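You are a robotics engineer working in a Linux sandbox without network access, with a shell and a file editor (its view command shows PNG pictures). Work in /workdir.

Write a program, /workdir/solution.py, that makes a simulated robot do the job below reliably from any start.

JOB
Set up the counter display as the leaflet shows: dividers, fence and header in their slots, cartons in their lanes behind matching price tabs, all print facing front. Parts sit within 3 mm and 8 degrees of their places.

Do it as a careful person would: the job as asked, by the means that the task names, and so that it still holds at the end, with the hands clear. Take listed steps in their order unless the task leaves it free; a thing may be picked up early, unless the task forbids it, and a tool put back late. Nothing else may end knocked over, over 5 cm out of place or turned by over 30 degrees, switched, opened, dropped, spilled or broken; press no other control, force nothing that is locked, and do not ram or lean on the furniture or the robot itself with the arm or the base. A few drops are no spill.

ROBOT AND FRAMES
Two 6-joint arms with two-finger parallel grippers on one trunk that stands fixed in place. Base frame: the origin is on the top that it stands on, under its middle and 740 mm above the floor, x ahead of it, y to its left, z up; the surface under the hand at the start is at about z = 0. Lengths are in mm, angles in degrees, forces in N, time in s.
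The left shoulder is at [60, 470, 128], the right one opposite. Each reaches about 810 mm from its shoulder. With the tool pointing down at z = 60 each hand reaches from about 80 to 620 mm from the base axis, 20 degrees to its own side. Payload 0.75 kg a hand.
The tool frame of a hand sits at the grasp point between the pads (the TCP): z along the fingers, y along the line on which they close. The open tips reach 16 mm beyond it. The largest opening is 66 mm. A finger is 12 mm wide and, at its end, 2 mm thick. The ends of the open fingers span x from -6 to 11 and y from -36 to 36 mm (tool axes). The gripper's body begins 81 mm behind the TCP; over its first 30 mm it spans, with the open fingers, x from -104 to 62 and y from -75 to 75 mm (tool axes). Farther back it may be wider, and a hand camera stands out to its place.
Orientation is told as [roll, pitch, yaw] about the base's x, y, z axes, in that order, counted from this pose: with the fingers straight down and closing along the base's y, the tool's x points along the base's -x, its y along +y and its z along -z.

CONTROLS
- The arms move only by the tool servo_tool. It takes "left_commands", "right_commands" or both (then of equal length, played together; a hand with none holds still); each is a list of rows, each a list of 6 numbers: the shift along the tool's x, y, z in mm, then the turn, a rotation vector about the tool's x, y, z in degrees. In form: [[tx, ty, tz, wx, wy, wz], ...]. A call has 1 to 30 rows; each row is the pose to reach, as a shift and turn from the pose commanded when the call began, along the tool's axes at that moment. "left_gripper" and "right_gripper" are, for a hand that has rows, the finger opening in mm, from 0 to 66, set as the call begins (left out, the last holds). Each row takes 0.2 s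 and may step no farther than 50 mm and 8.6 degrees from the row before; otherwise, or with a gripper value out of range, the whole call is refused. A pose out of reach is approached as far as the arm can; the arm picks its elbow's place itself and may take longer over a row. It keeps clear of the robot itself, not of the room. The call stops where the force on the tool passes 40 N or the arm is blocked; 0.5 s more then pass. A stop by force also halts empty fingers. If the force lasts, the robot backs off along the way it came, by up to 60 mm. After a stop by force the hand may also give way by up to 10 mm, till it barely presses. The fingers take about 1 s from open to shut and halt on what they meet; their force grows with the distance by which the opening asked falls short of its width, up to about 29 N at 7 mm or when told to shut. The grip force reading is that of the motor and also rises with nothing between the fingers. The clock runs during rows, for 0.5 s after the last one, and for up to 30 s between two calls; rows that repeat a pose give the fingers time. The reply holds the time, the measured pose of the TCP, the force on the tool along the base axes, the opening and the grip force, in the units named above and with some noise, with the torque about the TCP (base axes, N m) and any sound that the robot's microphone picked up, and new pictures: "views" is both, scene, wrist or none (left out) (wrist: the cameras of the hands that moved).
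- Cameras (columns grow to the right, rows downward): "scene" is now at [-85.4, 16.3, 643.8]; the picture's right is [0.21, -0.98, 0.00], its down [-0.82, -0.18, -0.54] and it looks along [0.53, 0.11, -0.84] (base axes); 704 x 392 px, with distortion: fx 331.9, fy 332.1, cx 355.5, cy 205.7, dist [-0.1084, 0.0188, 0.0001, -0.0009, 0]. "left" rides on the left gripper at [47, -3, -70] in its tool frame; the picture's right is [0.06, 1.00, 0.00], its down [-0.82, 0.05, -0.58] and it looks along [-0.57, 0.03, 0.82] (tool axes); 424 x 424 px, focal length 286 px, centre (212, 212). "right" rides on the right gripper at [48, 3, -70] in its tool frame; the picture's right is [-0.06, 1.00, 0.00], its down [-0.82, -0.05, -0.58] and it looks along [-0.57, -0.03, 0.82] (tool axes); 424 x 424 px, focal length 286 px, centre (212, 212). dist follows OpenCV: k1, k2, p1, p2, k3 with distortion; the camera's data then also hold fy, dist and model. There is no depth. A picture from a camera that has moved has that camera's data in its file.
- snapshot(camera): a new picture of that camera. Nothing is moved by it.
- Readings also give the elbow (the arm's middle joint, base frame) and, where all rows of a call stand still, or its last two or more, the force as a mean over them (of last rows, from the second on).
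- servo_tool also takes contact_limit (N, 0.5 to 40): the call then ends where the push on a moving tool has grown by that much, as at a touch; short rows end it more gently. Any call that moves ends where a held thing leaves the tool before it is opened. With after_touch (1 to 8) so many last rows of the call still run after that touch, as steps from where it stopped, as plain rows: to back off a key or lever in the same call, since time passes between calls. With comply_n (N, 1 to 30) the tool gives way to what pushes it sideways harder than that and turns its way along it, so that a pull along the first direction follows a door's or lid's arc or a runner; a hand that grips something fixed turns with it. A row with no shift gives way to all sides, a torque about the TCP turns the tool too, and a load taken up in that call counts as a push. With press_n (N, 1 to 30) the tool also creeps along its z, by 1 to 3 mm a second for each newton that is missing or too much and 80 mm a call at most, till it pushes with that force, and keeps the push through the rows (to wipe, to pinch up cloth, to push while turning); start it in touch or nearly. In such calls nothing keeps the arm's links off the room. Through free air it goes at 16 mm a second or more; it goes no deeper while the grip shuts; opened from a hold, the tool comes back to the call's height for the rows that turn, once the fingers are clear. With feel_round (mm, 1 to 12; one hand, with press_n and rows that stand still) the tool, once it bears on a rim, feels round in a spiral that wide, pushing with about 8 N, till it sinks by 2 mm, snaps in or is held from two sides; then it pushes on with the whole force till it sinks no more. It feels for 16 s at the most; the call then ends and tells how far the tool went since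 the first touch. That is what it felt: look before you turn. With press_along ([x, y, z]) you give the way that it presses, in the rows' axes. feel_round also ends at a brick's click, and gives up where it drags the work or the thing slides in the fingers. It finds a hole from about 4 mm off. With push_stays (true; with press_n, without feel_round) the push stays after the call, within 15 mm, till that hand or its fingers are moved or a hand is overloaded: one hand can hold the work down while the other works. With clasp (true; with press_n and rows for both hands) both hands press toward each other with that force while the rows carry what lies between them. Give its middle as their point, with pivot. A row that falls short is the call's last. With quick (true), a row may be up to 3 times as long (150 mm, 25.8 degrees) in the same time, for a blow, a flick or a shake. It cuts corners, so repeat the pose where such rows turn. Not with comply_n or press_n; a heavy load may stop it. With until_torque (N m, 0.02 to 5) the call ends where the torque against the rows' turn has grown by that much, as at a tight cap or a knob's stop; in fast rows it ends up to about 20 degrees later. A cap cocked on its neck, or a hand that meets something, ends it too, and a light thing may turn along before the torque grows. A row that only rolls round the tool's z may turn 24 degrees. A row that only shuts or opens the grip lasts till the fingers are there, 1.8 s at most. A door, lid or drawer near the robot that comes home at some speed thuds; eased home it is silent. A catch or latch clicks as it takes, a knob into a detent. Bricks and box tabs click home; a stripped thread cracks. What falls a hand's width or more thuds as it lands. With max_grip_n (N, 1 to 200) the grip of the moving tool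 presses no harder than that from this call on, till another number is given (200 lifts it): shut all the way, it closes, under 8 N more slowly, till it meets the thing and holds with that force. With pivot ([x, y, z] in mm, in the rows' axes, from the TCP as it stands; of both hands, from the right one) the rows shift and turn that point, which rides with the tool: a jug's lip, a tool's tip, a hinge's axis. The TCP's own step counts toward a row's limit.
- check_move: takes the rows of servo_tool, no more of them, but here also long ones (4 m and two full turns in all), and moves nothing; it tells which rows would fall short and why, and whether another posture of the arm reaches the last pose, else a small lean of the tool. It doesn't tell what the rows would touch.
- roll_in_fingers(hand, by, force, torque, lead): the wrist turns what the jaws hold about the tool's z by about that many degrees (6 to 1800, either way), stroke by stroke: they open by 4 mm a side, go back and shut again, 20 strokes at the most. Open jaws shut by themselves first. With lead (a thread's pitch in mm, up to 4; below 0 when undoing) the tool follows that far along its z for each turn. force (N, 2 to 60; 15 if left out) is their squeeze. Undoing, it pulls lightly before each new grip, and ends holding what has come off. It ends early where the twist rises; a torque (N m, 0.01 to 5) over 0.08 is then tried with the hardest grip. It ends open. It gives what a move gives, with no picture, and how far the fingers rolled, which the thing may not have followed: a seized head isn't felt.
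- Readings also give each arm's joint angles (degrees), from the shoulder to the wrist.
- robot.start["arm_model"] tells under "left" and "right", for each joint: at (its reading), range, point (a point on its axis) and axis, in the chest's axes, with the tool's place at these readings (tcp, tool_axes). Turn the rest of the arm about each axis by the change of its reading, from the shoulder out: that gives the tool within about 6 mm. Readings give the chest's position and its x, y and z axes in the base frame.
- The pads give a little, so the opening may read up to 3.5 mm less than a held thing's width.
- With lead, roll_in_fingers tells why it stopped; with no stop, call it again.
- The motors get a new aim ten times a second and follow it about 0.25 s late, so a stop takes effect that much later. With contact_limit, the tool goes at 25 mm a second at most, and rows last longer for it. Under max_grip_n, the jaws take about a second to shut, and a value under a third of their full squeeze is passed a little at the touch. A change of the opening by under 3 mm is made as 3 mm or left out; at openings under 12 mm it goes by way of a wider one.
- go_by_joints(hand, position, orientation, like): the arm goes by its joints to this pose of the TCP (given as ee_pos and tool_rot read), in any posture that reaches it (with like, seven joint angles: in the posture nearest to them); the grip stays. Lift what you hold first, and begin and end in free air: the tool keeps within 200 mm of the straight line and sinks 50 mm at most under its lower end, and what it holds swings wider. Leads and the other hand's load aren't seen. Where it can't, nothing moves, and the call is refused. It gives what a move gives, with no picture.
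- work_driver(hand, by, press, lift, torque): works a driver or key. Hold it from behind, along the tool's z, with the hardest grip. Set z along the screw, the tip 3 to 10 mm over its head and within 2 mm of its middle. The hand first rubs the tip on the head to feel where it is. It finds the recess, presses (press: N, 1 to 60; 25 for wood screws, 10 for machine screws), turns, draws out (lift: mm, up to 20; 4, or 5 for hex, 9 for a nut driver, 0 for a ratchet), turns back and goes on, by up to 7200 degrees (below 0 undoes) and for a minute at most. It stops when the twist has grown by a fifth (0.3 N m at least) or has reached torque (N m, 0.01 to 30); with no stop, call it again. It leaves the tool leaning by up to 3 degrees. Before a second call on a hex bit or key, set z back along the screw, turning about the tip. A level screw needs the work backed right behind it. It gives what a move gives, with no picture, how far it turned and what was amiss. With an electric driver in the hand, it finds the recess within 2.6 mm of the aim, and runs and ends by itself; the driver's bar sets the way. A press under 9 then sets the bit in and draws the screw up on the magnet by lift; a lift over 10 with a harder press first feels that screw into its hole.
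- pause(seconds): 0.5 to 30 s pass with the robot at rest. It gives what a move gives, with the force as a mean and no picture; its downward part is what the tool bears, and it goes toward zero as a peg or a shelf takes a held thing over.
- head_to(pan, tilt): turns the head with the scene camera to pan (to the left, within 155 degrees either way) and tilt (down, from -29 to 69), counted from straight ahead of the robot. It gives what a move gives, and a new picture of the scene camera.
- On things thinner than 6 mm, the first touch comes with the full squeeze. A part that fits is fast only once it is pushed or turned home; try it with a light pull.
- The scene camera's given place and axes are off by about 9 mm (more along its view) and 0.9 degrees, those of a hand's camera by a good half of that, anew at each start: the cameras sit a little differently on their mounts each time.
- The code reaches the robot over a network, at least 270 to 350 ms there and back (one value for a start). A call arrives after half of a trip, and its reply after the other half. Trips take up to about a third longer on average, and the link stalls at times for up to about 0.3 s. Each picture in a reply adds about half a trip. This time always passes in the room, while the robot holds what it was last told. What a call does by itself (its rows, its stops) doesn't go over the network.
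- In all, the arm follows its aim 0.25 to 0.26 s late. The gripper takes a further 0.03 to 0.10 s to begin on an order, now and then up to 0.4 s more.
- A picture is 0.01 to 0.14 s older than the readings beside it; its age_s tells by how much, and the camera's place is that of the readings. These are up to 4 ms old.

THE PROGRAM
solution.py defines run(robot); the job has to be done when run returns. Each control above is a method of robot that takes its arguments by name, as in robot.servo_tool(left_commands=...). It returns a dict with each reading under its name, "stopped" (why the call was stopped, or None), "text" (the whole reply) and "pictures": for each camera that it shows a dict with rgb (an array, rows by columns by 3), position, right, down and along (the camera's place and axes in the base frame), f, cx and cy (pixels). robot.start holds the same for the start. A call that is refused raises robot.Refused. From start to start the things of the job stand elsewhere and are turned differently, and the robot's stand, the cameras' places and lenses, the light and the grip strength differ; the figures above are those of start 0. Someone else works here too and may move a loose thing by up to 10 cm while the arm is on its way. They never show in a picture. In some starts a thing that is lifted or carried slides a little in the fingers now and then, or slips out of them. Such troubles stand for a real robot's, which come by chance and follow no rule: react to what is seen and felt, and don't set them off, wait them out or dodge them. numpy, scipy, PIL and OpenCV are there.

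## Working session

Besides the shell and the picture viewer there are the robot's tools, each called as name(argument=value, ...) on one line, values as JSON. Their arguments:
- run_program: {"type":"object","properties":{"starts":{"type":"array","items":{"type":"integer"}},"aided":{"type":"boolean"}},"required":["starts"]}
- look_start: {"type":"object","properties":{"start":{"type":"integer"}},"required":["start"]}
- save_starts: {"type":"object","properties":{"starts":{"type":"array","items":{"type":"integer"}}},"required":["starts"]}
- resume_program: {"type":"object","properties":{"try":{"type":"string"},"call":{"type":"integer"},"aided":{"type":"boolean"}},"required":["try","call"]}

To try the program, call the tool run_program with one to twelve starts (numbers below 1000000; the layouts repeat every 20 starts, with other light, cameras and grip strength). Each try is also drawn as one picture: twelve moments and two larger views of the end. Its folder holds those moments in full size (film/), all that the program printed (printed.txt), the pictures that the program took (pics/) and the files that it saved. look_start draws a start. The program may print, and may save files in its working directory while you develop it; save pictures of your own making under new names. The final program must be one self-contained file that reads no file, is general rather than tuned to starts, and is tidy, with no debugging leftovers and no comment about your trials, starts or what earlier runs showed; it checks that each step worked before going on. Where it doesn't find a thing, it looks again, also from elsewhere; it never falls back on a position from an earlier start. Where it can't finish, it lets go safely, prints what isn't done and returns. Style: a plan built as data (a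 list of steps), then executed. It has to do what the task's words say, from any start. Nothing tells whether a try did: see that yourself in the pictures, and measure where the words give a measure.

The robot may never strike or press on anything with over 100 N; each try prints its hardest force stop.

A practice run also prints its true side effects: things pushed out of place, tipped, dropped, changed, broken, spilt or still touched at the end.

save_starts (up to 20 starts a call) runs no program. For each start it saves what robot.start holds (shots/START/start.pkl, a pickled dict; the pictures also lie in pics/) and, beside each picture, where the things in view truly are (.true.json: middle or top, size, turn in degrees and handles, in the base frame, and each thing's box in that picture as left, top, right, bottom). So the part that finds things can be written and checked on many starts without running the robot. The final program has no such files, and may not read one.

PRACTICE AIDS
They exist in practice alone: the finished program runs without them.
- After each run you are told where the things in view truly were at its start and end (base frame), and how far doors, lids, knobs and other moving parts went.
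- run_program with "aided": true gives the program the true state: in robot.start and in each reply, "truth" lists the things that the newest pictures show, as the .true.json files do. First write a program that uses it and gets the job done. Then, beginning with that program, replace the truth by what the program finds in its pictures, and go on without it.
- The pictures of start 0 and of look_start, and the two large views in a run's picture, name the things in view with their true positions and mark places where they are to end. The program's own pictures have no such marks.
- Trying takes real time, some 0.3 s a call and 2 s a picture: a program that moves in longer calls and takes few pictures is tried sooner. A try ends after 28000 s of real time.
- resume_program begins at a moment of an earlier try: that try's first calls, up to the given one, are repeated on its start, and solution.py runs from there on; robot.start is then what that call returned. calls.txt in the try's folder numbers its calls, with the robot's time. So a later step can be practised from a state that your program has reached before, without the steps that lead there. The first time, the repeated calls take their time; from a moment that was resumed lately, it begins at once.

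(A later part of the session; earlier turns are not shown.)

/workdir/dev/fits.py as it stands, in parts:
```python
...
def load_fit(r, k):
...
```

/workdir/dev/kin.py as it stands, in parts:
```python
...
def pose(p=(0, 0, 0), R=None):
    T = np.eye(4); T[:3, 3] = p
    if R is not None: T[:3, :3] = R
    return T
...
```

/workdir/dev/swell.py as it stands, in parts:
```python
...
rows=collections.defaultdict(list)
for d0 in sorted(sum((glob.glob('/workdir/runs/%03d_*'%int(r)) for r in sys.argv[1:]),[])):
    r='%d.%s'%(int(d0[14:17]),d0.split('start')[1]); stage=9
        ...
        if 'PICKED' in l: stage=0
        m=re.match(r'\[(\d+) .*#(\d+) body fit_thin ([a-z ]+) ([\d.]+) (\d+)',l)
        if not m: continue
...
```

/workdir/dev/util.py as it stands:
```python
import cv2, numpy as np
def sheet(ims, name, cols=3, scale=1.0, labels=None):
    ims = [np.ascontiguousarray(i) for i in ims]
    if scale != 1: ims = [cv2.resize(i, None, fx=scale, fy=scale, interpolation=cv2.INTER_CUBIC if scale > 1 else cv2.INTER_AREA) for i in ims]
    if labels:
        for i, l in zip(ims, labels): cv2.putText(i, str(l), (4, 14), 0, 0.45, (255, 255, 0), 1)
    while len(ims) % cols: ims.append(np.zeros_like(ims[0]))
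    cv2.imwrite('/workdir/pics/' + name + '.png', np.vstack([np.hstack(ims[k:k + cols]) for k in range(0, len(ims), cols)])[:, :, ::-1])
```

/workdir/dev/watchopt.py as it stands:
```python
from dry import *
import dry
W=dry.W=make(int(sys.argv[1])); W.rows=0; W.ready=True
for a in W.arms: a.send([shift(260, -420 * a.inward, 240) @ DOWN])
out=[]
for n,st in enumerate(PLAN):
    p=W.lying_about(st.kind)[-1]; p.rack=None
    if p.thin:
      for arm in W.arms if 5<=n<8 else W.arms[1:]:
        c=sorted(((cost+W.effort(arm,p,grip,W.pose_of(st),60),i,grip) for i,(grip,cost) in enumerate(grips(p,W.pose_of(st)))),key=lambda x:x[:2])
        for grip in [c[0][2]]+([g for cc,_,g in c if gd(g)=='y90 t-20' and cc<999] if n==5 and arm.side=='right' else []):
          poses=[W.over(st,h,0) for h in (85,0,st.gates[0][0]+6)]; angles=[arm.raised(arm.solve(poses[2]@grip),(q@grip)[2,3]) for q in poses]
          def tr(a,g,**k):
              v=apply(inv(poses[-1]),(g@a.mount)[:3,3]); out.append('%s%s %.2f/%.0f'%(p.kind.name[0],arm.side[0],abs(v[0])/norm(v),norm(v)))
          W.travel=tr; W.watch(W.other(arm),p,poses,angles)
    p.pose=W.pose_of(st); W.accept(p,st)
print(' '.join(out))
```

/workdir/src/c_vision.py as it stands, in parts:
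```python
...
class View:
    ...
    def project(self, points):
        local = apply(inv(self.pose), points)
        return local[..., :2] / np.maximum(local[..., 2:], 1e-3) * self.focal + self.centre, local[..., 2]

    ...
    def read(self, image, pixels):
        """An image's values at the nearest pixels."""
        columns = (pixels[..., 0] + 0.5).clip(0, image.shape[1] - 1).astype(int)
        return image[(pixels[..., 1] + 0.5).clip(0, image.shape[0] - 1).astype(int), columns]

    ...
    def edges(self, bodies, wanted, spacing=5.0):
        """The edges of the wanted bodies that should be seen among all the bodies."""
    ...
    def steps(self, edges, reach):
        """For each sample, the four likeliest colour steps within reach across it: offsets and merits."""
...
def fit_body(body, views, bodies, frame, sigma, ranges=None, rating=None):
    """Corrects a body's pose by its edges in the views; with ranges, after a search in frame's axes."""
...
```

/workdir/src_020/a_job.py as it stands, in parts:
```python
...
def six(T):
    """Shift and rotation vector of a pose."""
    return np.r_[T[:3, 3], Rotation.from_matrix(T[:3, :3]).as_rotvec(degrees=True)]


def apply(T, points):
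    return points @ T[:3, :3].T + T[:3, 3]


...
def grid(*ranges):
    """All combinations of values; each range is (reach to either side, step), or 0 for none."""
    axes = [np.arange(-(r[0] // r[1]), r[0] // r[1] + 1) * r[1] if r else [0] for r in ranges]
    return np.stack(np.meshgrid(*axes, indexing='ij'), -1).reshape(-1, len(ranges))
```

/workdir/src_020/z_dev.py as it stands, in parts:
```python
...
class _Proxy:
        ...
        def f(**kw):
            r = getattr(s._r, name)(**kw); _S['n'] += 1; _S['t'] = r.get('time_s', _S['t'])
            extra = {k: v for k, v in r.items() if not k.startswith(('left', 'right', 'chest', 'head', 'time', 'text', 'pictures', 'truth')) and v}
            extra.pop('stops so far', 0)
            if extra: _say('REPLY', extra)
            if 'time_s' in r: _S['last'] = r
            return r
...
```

View /workdir/pics/f.png

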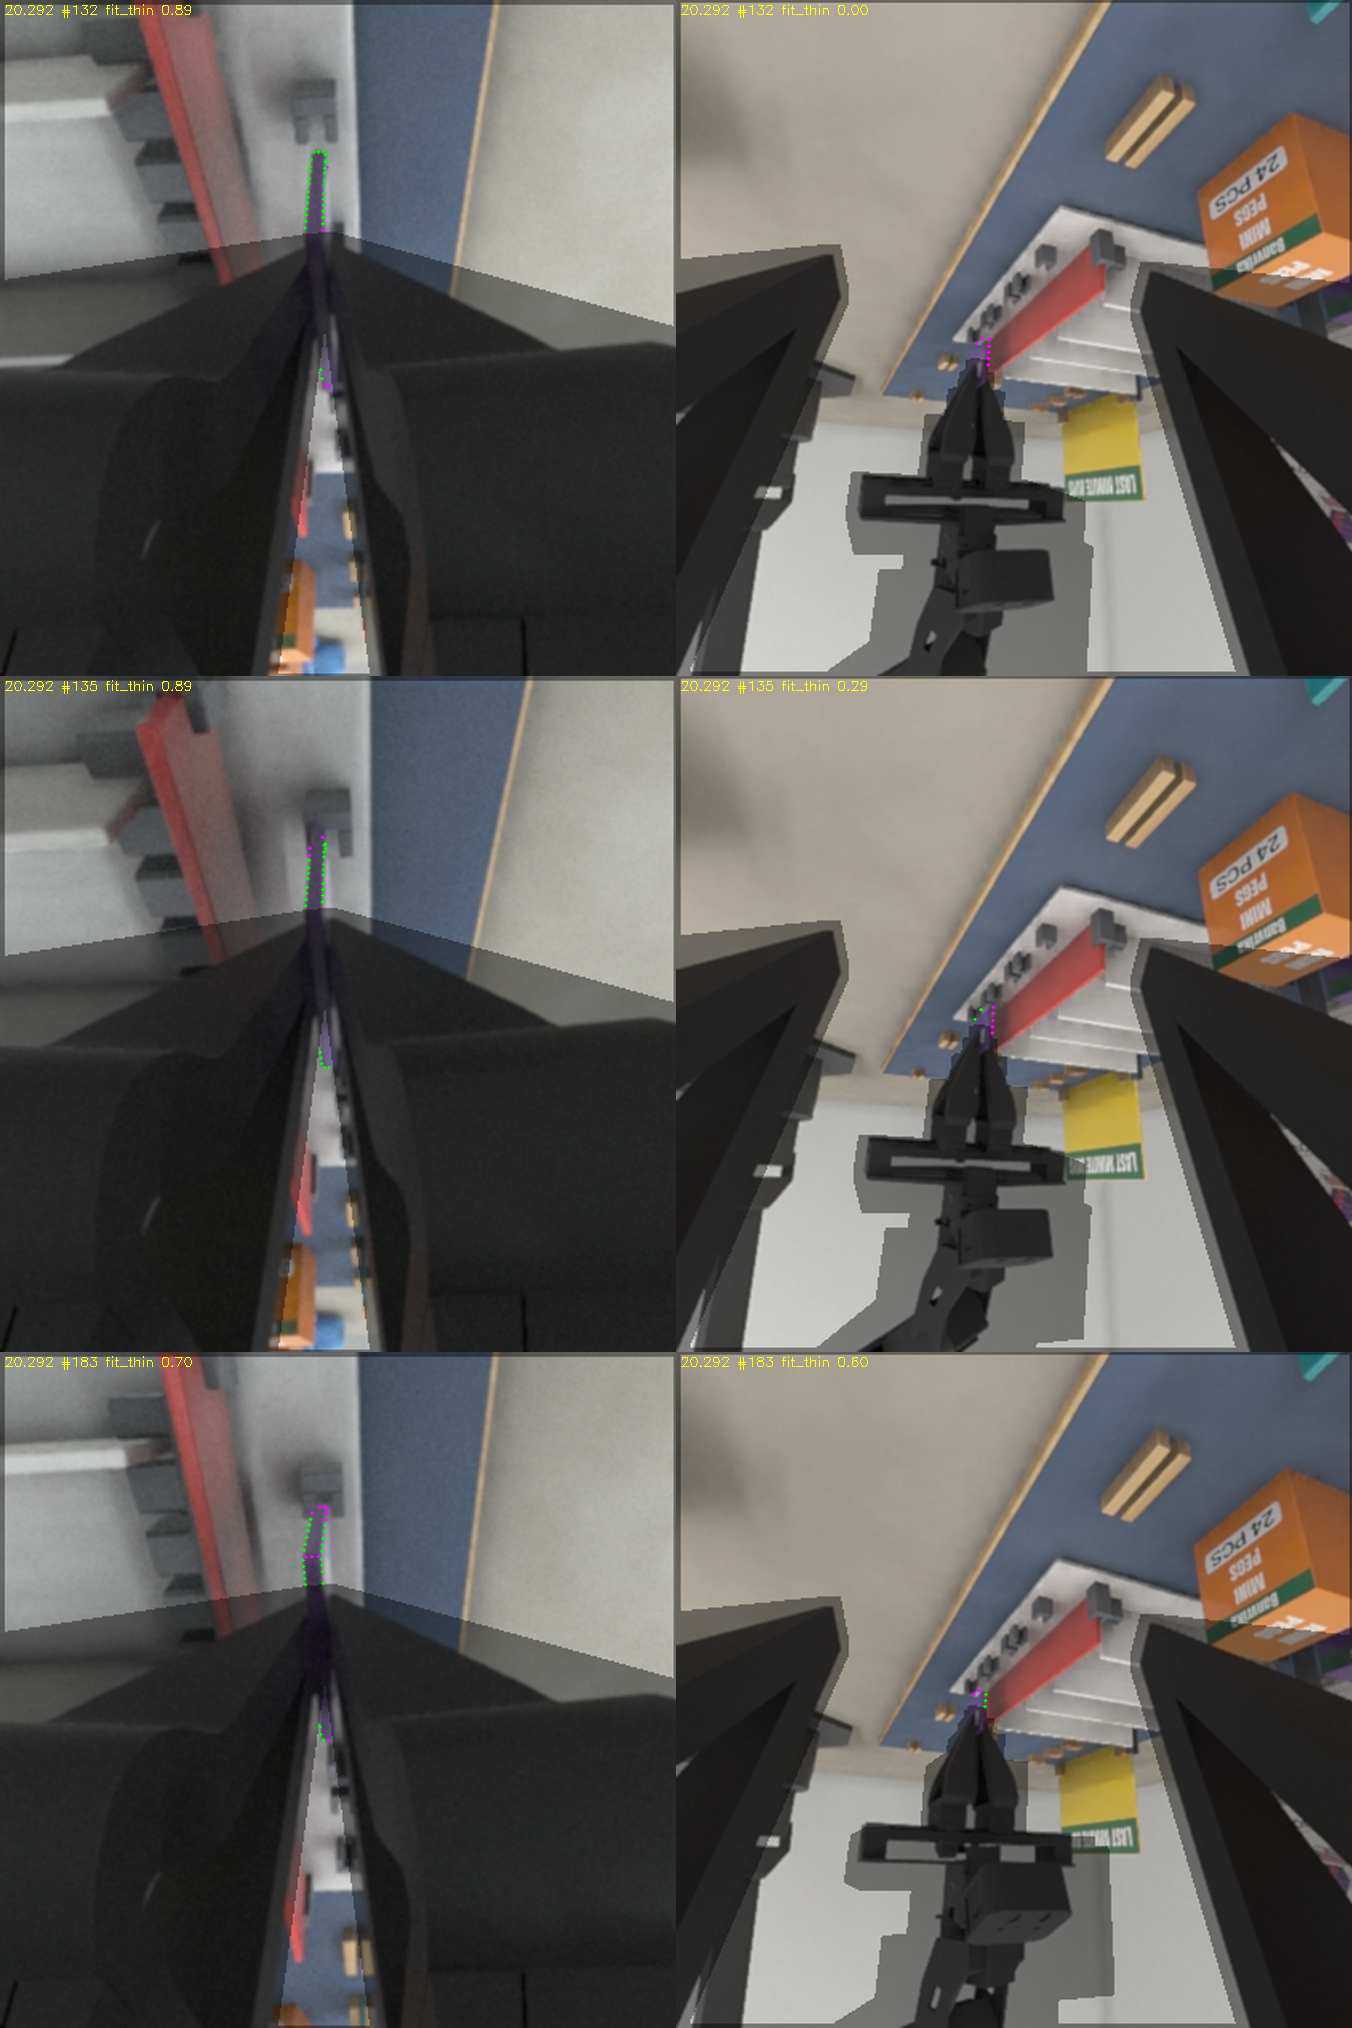

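```bash
cd /workdir/dev; cat lib.py | head -30; cat > w1.py <<'E'
from fits import *
import lib
L=lib.__dict__
r=sys.argv[1]
for k in map(int,sys.argv[2].split(',')):
    d,views,bodies,tg=load_fit(r,k); p=tg[0]; frame,sigma,ranges=d['args']; after=p.pose
    s='#%d '%k
    for sw in (0.001,1.0):
        L['SWELL']=sw; p.pose=d['before']; f=fit_body(p,views,bodies,frame,sigma,ranges)
        s+=' | %s %.2f %d'%(six(inv(frame)@p.pose@inv(d['before'])@frame).round(1),f.share,f.count)
    print(s)
E
python w1.py 20.292 132,135,139,143,146,150,154,157,161,183,186,191,195
```

```text
import glob, pickle, sys, time, json, copy
exec(compile(''.join(open(f).read() for f in sorted(glob.glob('/workdir/src/[a-y]_*.py'))), 'main', 'exec'))
sys.path.insert(0, '/workdir/dev')
from util import sheet
np.set_printoptions(precision=2, suppress=True, linewidth=200)
def draw(v, bodies, wanted=None, scale=2, step=3):
    E = v.edges(bodies, wanted or bodies, step)
    im = cv2.resize(np.clip((v.image.clip(0) / 255.) ** 0.75 * 255 * np.where(v.free, 1, 0.6)[..., None], 0, 255).astype(np.uint8), None, fx=scale, fy=scale, interpolation=cv2.INTER_CUBIC)
    for u in E.pixels: cv2.circle(im, tuple((((u + 0.5) * scale - 0.5) * 8).round().astype(int)), 5, (0, 255, 0), -1, cv2.LINE_AA, 3)
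    return im
NAMED={'lane divider':DIVIDER,'front fence':FENCE,'header panel':HEADER,'orange price tab':ORANGE_TAB,'teal price tab':TEAL_TAB,'purple price tab':PURPLE_TAB,'peg carton':PEGS,'straw carton':STRAWS,'tea light carton':LIGHTS}
def true_parts(things):
    return [Part(NAMED[t['name']], shift(*t['centre']) @ turn('z', t['yaw'] + 90)) for t in things if t['name'] in NAMED]
def shot(s):
    d = pickle.load(open(f'/workdir/shots/{s}/start.pkl', 'rb'))
    return d, true_parts(json.load(open(f'/workdir/shots/{s}/pics/000_scene.true.json'))['things'])
#132  | [-4.  -0.3  0.2  0.1  1.1  0.1] 0.74 37 | [-3.1 -0.1 -2.   0.   0.5  0.1] 0.75 36
#135  | [-2.2 -0.3  0.3  0.   0.3 -0. ] 0.73 30 | [-1.6 -0.2 -0.2  0.  -0.   0. ] 0.75 30
#139  | [-0.6 -0.1  1.   0.   0.2 -0.1] 0.76 29 | [-0.2 -0.1  0.5  0.   0.2 -0. ] 0.84 32
#143  | [ 0.4  0.2 -1.1  0.   0.4 -0.1] 0.77 33 | [ 0.5  0.2 -1.5  0.   0.6 -0.1] 0.79 33
#146  | [-1.5 -0.2  1.5  0.1  0.7  0. ] 0.70 30 | [-0.4 -0.   0.3  0.   0.9  0. ] 0.69 27
#150  | [ 0.2 -0.1  0.   0.   0.4 -0.1] 0.76 28 | [-0.  -0.1  0.4  0.   0.2 -0.1] 0.78 29
#154  | [-0.2  0.2 -0.4  0.1  0.9 -0.1] 0.71 32 | [-0.3  0.1 -0.6  0.1  1.1 -0. ] 0.80 35
#157  | [-0.5 -0.   0.1  0.   0.6  0. ] 0.68 23 | [-0.6 -0.  -0.   0.1  1.1  0. ] 0.69 25
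#161  | [-1.  -0.1  1.2  0.1  0.7  0. ] 0.79 27 | [-1.4 -0.1  1.4  0.1  1.  -0. ] 0.77 27
#183  | [-1.3 -0.1  1.   0.  -0.  -0. ] 0.67 29 | [-0.8 -0.  -0.   0.   0.2  0.1] 0.66 29
#186  | [-0.2 -0.1 -0.   0.   0.3 -0.1] 0.56 23 | [ 0.  -0.  -0.5  0.   0.7  0. ] 0.56 23
#191  | [-0.9 -0.1  0.5  0.   2.1 -0.1] 0.50 19 | [-0.7 -0.  -0.2  0.   2.7 -0.1] 0.55 23
#195  | [-0.9  0.4  0.3  0.3 -0.3  1.1] 0.63 47 | [-0.8  0.3  0.3  0.1 -0.5  1.2] 0.64 47
```

```bash
cd /workdir/dev; for l in 0 1 12 13; do python watchopt.py $l 2>&1 | tail -1; done; cat dry.py; grep -h "LEG .* tab" /workdir/runs/020_*/trace.txt | sed -e 's/^\[[^]]*\] //' -e 's/ cpu.*//' | sort | uniq -c | sort -k3,3 -k1,1nr | head -50
```

```text
dr 0.86/285 dr 0.76/358 dr 0.78/309 dr 0.90/278 fr 0.59/291 pl 0.51/338 pr 0.55/300 pr 0.55/300 tl 0.50/348 tr 0.50/348 ol 0.48/358 or 0.52/338 hr 0.45/260
dr 0.74/345 dr 0.76/298 dr 0.78/309 dr 0.90/278 fr 0.59/291 pl 0.71/336 pr 0.56/360 pr 0.56/360 tl 0.57/288 tr 0.50/348 ol 0.48/358 or 0.51/338 hr 0.45/260
dr 0.74/345 dr 0.76/298 dr 0.78/309 dr 0.90/278 fr 0.30/358 pl 0.57/192 pr 0.27/371 pr 0.27/371 tl 0.53/345 tr 0.28/357 ol 0.49/358 or 0.60/336 hr 0.45/260
dr 0.86/285 dr 0.76/358 dr 0.78/309 dr 0.90/278 fr 0.59/291 pl 0.51/338 pr 0.55/300 pr 0.55/300 tl 0.50/348 tr 0.50/348 ol 0.48/358 or 0.51/338 hr 0.46/221
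from fits import *
G = globals(); import lib; L = lib.__dict__
OFF = lambda s: {0:(0,0),9:(0,0),12:(50,-100),13:(50,0),17:(50,0)}.get(s % 20,(50,-50))
class Fake:
    class Refused(Exception): pass
def make(s):
    d, parts = shot(s % 20); r = Fake(); r.start = d
    w = Workshop(r); off = OFF(s)
    for b in (w.tray,w.board,w.table,w.leaflet): b.pose = shift(295.3+off[0],5+off[1],FLOOR)
    parts.append(Part(LIGHTS, shift(340+off[0],174+off[1],41)))
    w.loose = parts
    if s > 100: parts[8].pose = shift(-38, 1, 0) @ parts[8].pose
    for p in parts:
        p.faced = True
        if p.thin: p.rack = Body(rack_boxes(p), p.pose); w.racks.append(p.rack)
    return w
LOG = []
def send(self, poses, **o):
    if self.side + '_gripper' in o: self.gap = o[self.side + '_gripper']
    for p in poses[::2] + poses[-1:]:
        self.aim = self.reading = p; self.angles = joint_angles(self.side, p)
        if self.load: self.load.pose = self.tool() @ inv(self.grip)
        if W.other(self): LOG.append(clearance(self.points(self.angles, self.gap, self.load, self.grip), W.other(self).bodies(), 30))
    W.rows += len(poses) + 4
Arm.send = send
def set_gap(self, gap, force=200, rows=1): self.gap = gap or W.width
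Arm.set_gap = set_gap
Arm.picture = lambda self: self.robot.start['pictures'][self.side]
L['PLAY'] = np.zeros(6)
L['fit_body'] = lambda *a, **k: Fit(1, 100, np.eye(6))
Workshop.look_around = lambda self: [self.park(a) for a in sorted(self.arms, key=lambda arm: arm.tool()[1, 3] * arm.inward)]
Workshop.sight = lambda self, arm: type('V',(),dict(pose=arm.tool()@arm.mount))
Workshop.survey = lambda self, *a: None
Workshop.face_on = lambda self, p: None
Workshop.fit_thin = lambda *a: (1, 1)
Workshop.locate = lambda *a: True
def wrap(cls, name, before=None, after=None):
    old = getattr(cls, name)
    def new(self, *a, **k):
        if before: before(self, *a, **k)
        r = old(self, *a, **k)
        if after: after(self, r, *a, **k)
        return r
    setattr(cls, name, new)
def gd(g): return 'y%.0f t%.0f' % (np.degrees(np.arctan2(-g[0, 1], g[1, 1])), np.degrees(np.arcsin(g[2, 0])))
L['fit_print'] = lambda *a, **k: Fit(1, 100, np.eye(6))
L['learn_print'] = lambda part, v: setattr(part, 'prints', 1)
Workshop.inspect = lambda w, p: setattr(p, 'doubted', False)
def on_pick(w, leg):
    part = leg.part
    w.width = width_in(part, leg.grip)
    print(' | %s %s %s c%.0f %s' % (part.kind.name[:3], leg.arm.side[0], gd(leg.grip), leg.cost, '' if isinstance(leg.stop, Step) else 'AIR' if leg.stop is None else leg.stop[:2, 3].round()), end='')
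wrap(Workshop, 'pick', on_pick)
0 and wrap(Workshop, 'watch', after=lambda w, r, a, *k: print(' | watch', a.tool()[:3, 3].round(), gd(a.tool()), end=''))
if __name__ == '__main__':
  for s in map(int, sys.argv[1:]):
    W = make(s); W.rows = 0; LOG.clear(); t = time.time(); print('\nlayout', s, end='')
    for a in W.arms: a.send([shift(260, -420 * a.inward, 240) @ DOWN])
    W.ready = True; W.work(PLAN); W.finish(); print('\n  placed', len(W.placed), end='')
    print('\n  arm-arm %.0f rows %d cpu %.0f' % (min(LOG), W.rows, time.time() - t))
     10 LEG orange tab ('left', 'final', 19, 'yaw -90 tilt -0')
      3 LEG orange tab ('left', 'final', 21, 'yaw -90 tilt -0')
      3 LEG orange tab ('left', 'final', 25, 'yaw -90 tilt -0')
      2 LEG orange tab ('left', 'final', 26, 'yaw -90 tilt -10')
      1 LEG orange tab ('left', 'final', 20, 'yaw -90 tilt -0')
      1 LEG orange tab ('left', 'final', 25, 'yaw -90 tilt -10')
      1 LEG orange tab ('left', 'final', 31, 'yaw -90 tilt 10')
      1 LEG orange tab ('left', 'final', 35, 'yaw -90 tilt 10')
      1 LEG orange tab ('left', 'final', 53, 'yaw 90 tilt -10')
      1 LEG orange tab ('left', 'final', 54, 'yaw 90 tilt -10')
      7 LEG purple tab ('left', 'final', 31, 'yaw -90 tilt -20')
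      2 LEG purple tab ('left', 'final', 19, 'yaw -90 tilt -0')
      2 LEG purple tab ('left', 'final', 20, 'yaw -90 tilt -0')
      2 LEG purple tab ('left', 'final', 24, 'yaw -90 tilt -10')
      2 LEG purple tab ('right', 'final', 27, 'yaw 90 tilt -10')
      2 LEG purple tab ('right', 'final', 28, 'yaw 90 tilt -10')
      1 LEG purple tab ('left', 'final', 34, 'yaw -90 tilt -20')
      1 LEG purple tab ('left', 'final', 40, 'yaw -90 tilt -20')
      1 LEG purple tab ('left', array([250.77,  16.54,  33.6 ]), 78, 'yaw -90 tilt -0')
      1 LEG purple tab ('right', 'final', 11, 'yaw 90 tilt -0')
      1 LEG purple tab ('right', 'final', 22, 'yaw 90 tilt -0')
      1 LEG purple tab ('right', 'final', 26, 'yaw 90 tilt -10')
      1 LEG purple tab ('right', 'final', 29, 'yaw 90 tilt -10')
      1 LEG purple tab ('right', 'final', 39, 'yaw 90 tilt -30')
      1 LEG purple tab ('right', 'final', 40, 'yaw 90 tilt -30')
      1 LEG purple tab None
     10 LEG teal tab ('left', 'final', 24, 'yaw -90 tilt -10')
      6 LEG teal tab ('left', 'final', 19, 'yaw -90 tilt -0')
      2 LEG teal tab ('left', 'final', 23, 'yaw -90 tilt -0')
      1 LEG teal tab ('left', 'final', 35, 'yaw -90 tilt -20')
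      1 LEG teal tab ('left', 'final', 36, 'yaw -90 tilt -20')
      1 LEG teal tab ('left', 'final', 38, 'yaw -90 tilt -20')
      1 LEG teal tab ('left', 'final', 39, 'yaw -90 tilt -20')
      1 LEG teal tab ('left', 'final', 40, 'yaw -90 tilt -20')
      1 LEG teal tab ('left', 'final', 41, 'yaw -90 tilt -20')
```

```bash
cd /workdir/dev; cat > w2.py <<'E'
from fits import *
import re, collections
rows=collections.defaultdict(list)
for d0 in sorted(sum((glob.glob('/workdir/runs/%03d_*'%int(r)) for r in sys.argv[1:]),[])):
    r='%d.%s'%(int(d0[14:17]),d0.split('start')[1])
    for l in open(d0+'/trace.txt'):
        m=re.match(r'\[(\d+) .*#(\d+) body fit_thin ([a-z ]+) ([\d.]+) (\d+)',l)
        if not m: continue
        d,views,bodies,tg=load_fit(r,int(m[2])); p=tg[0]; frame,sigma,ranges=d['args']
        if ranges or sigma[1]!=2: continue
        p.pose=d['before']; f=fit_body(p,views,bodies,frame,sigma)
        v=views[0]; tray=bodies[2]
        white=np.median(v.read(v.image, v.project(apply(tray.pose, grid((45, 5), (70, 5), 0)))[0]), 0)
        E=v.edges(bodies,[p],3.5); where,merit=v.steps(E,2); hit=((merit*np.exp(-0.5*(where/0.6)**2)).sum(1)>0.25)
        rows[m[3].split()[-1]].append((round(float(hit.mean()),2),int(hit.sum()),round(f.share,2),r+':'+m[2]))
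for k,v in rows.items():
    v.sort(); print(k,len(v),'median',v[len(v)//2][:3]); print('  ',v[:8]); print('  ',sorted(v,key=lambda x:x[1])[:6])
E
python w2.py 19 20
```

```text
divider 96 median (0.97, 68, 0.99)
   [(0.69, 81, 0.95, '20.265:97'), (0.72, 87, 0.95, '20.312:96'), (0.77, 92, 0.96, '19.227:97'), (0.78, 57, 0.94, '19.236:97'), (0.8, 95, 0.94, '20.264:98'), (0.83, 59, 0.99, '20.265:80'), (0.85, 52, 0.86, '19.236:46'), (0.85, 64, 0.95, '19.237:97')]
   [(0.96, 47, 0.98, '20.263:45'), (0.85, 52, 0.86, '19.236:46'), (0.9, 53, 0.86, '19.222:64'), (0.93, 53, 0.97, '19.239:80'), (0.9, 54, 0.97, '19.256:46'), (0.92, 54, 0.92, '19.237:63')]
fence 24 median (0.61, 63, 0.57)
   [(0.29, 34, 0.72, '20.263:119'), (0.56, 57, 0.61, '20.271:127'), (0.59, 34, 0.55, '19.252:127'), (0.59, 54, 0.63, '19.227:121'), (0.59, 54, 0.66, '20.264:121'), (0.6, 61, 0.47, '19.235:121'), (0.6, 62, 0.57, '19.232:139'), (0.6, 68, 0.63, '19.237:120')]
   [(0.29, 34, 0.72, '20.263:119'), (0.59, 34, 0.55, '19.252:127'), (0.61, 37, 0.63, '20.292:123'), (0.61, 49, 0.56, '20.312:197'), (0.63, 49, 0.56, '20.272:148'), (0.59, 54, 0.63, '19.227:121')]
tab 73 median (0.64, 18, 0.55)
   [(0.0, 0, 0.24, '20.292:165'), (0.22, 2, 0.64, '20.292:195'), (0.27, 6, 0.62, '19.232:167'), (0.33, 7, 0.54, '20.292:215'), (0.41, 11, 0.61, '20.312:242'), (0.48, 10, 0.52, '20.263:196'), (0.5, 8, 0.66, '20.271:150'), (0.5, 12, 0.66, '19.222:207')]
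   [(0.0, 0, 0.24, '20.292:165'), (0.22, 2, 0.64, '20.292:195'), (0.56, 5, 0.6, '20.312:219'), (0.27, 6, 0.62, '19.232:167'), (0.33, 7, 0.54, '20.292:215'), (0.5, 8, 0.66, '20.271:150')]
header 23 median (0.74, 171, 0.86)
   [(0.22, 29, 0.89, '20.265:413'), (0.23, 31, 0.9, '19.230:376'), (0.23, 40, 0.88, '20.265:368'), (0.36, 57, 0.89, '20.272:412'), (0.48, 98, 0.88, '19.256:344'), (0.49, 83, 0.9, '19.236:365'), (0.55, 101, 0.88, '19.227:360'), (0.58, 76, 0.92, '20.271:369')]
   [(0.22, 29, 0.89, '20.265:413'), (0.23, 31, 0.9, '19.230:376'), (0.23, 40, 0.88, '20.265:368'), (0.36, 57, 0.89, '20.272:412'), (0.58, 76, 0.92, '20.271:369'), (0.49, 83, 0.9, '19.236:365')]
```

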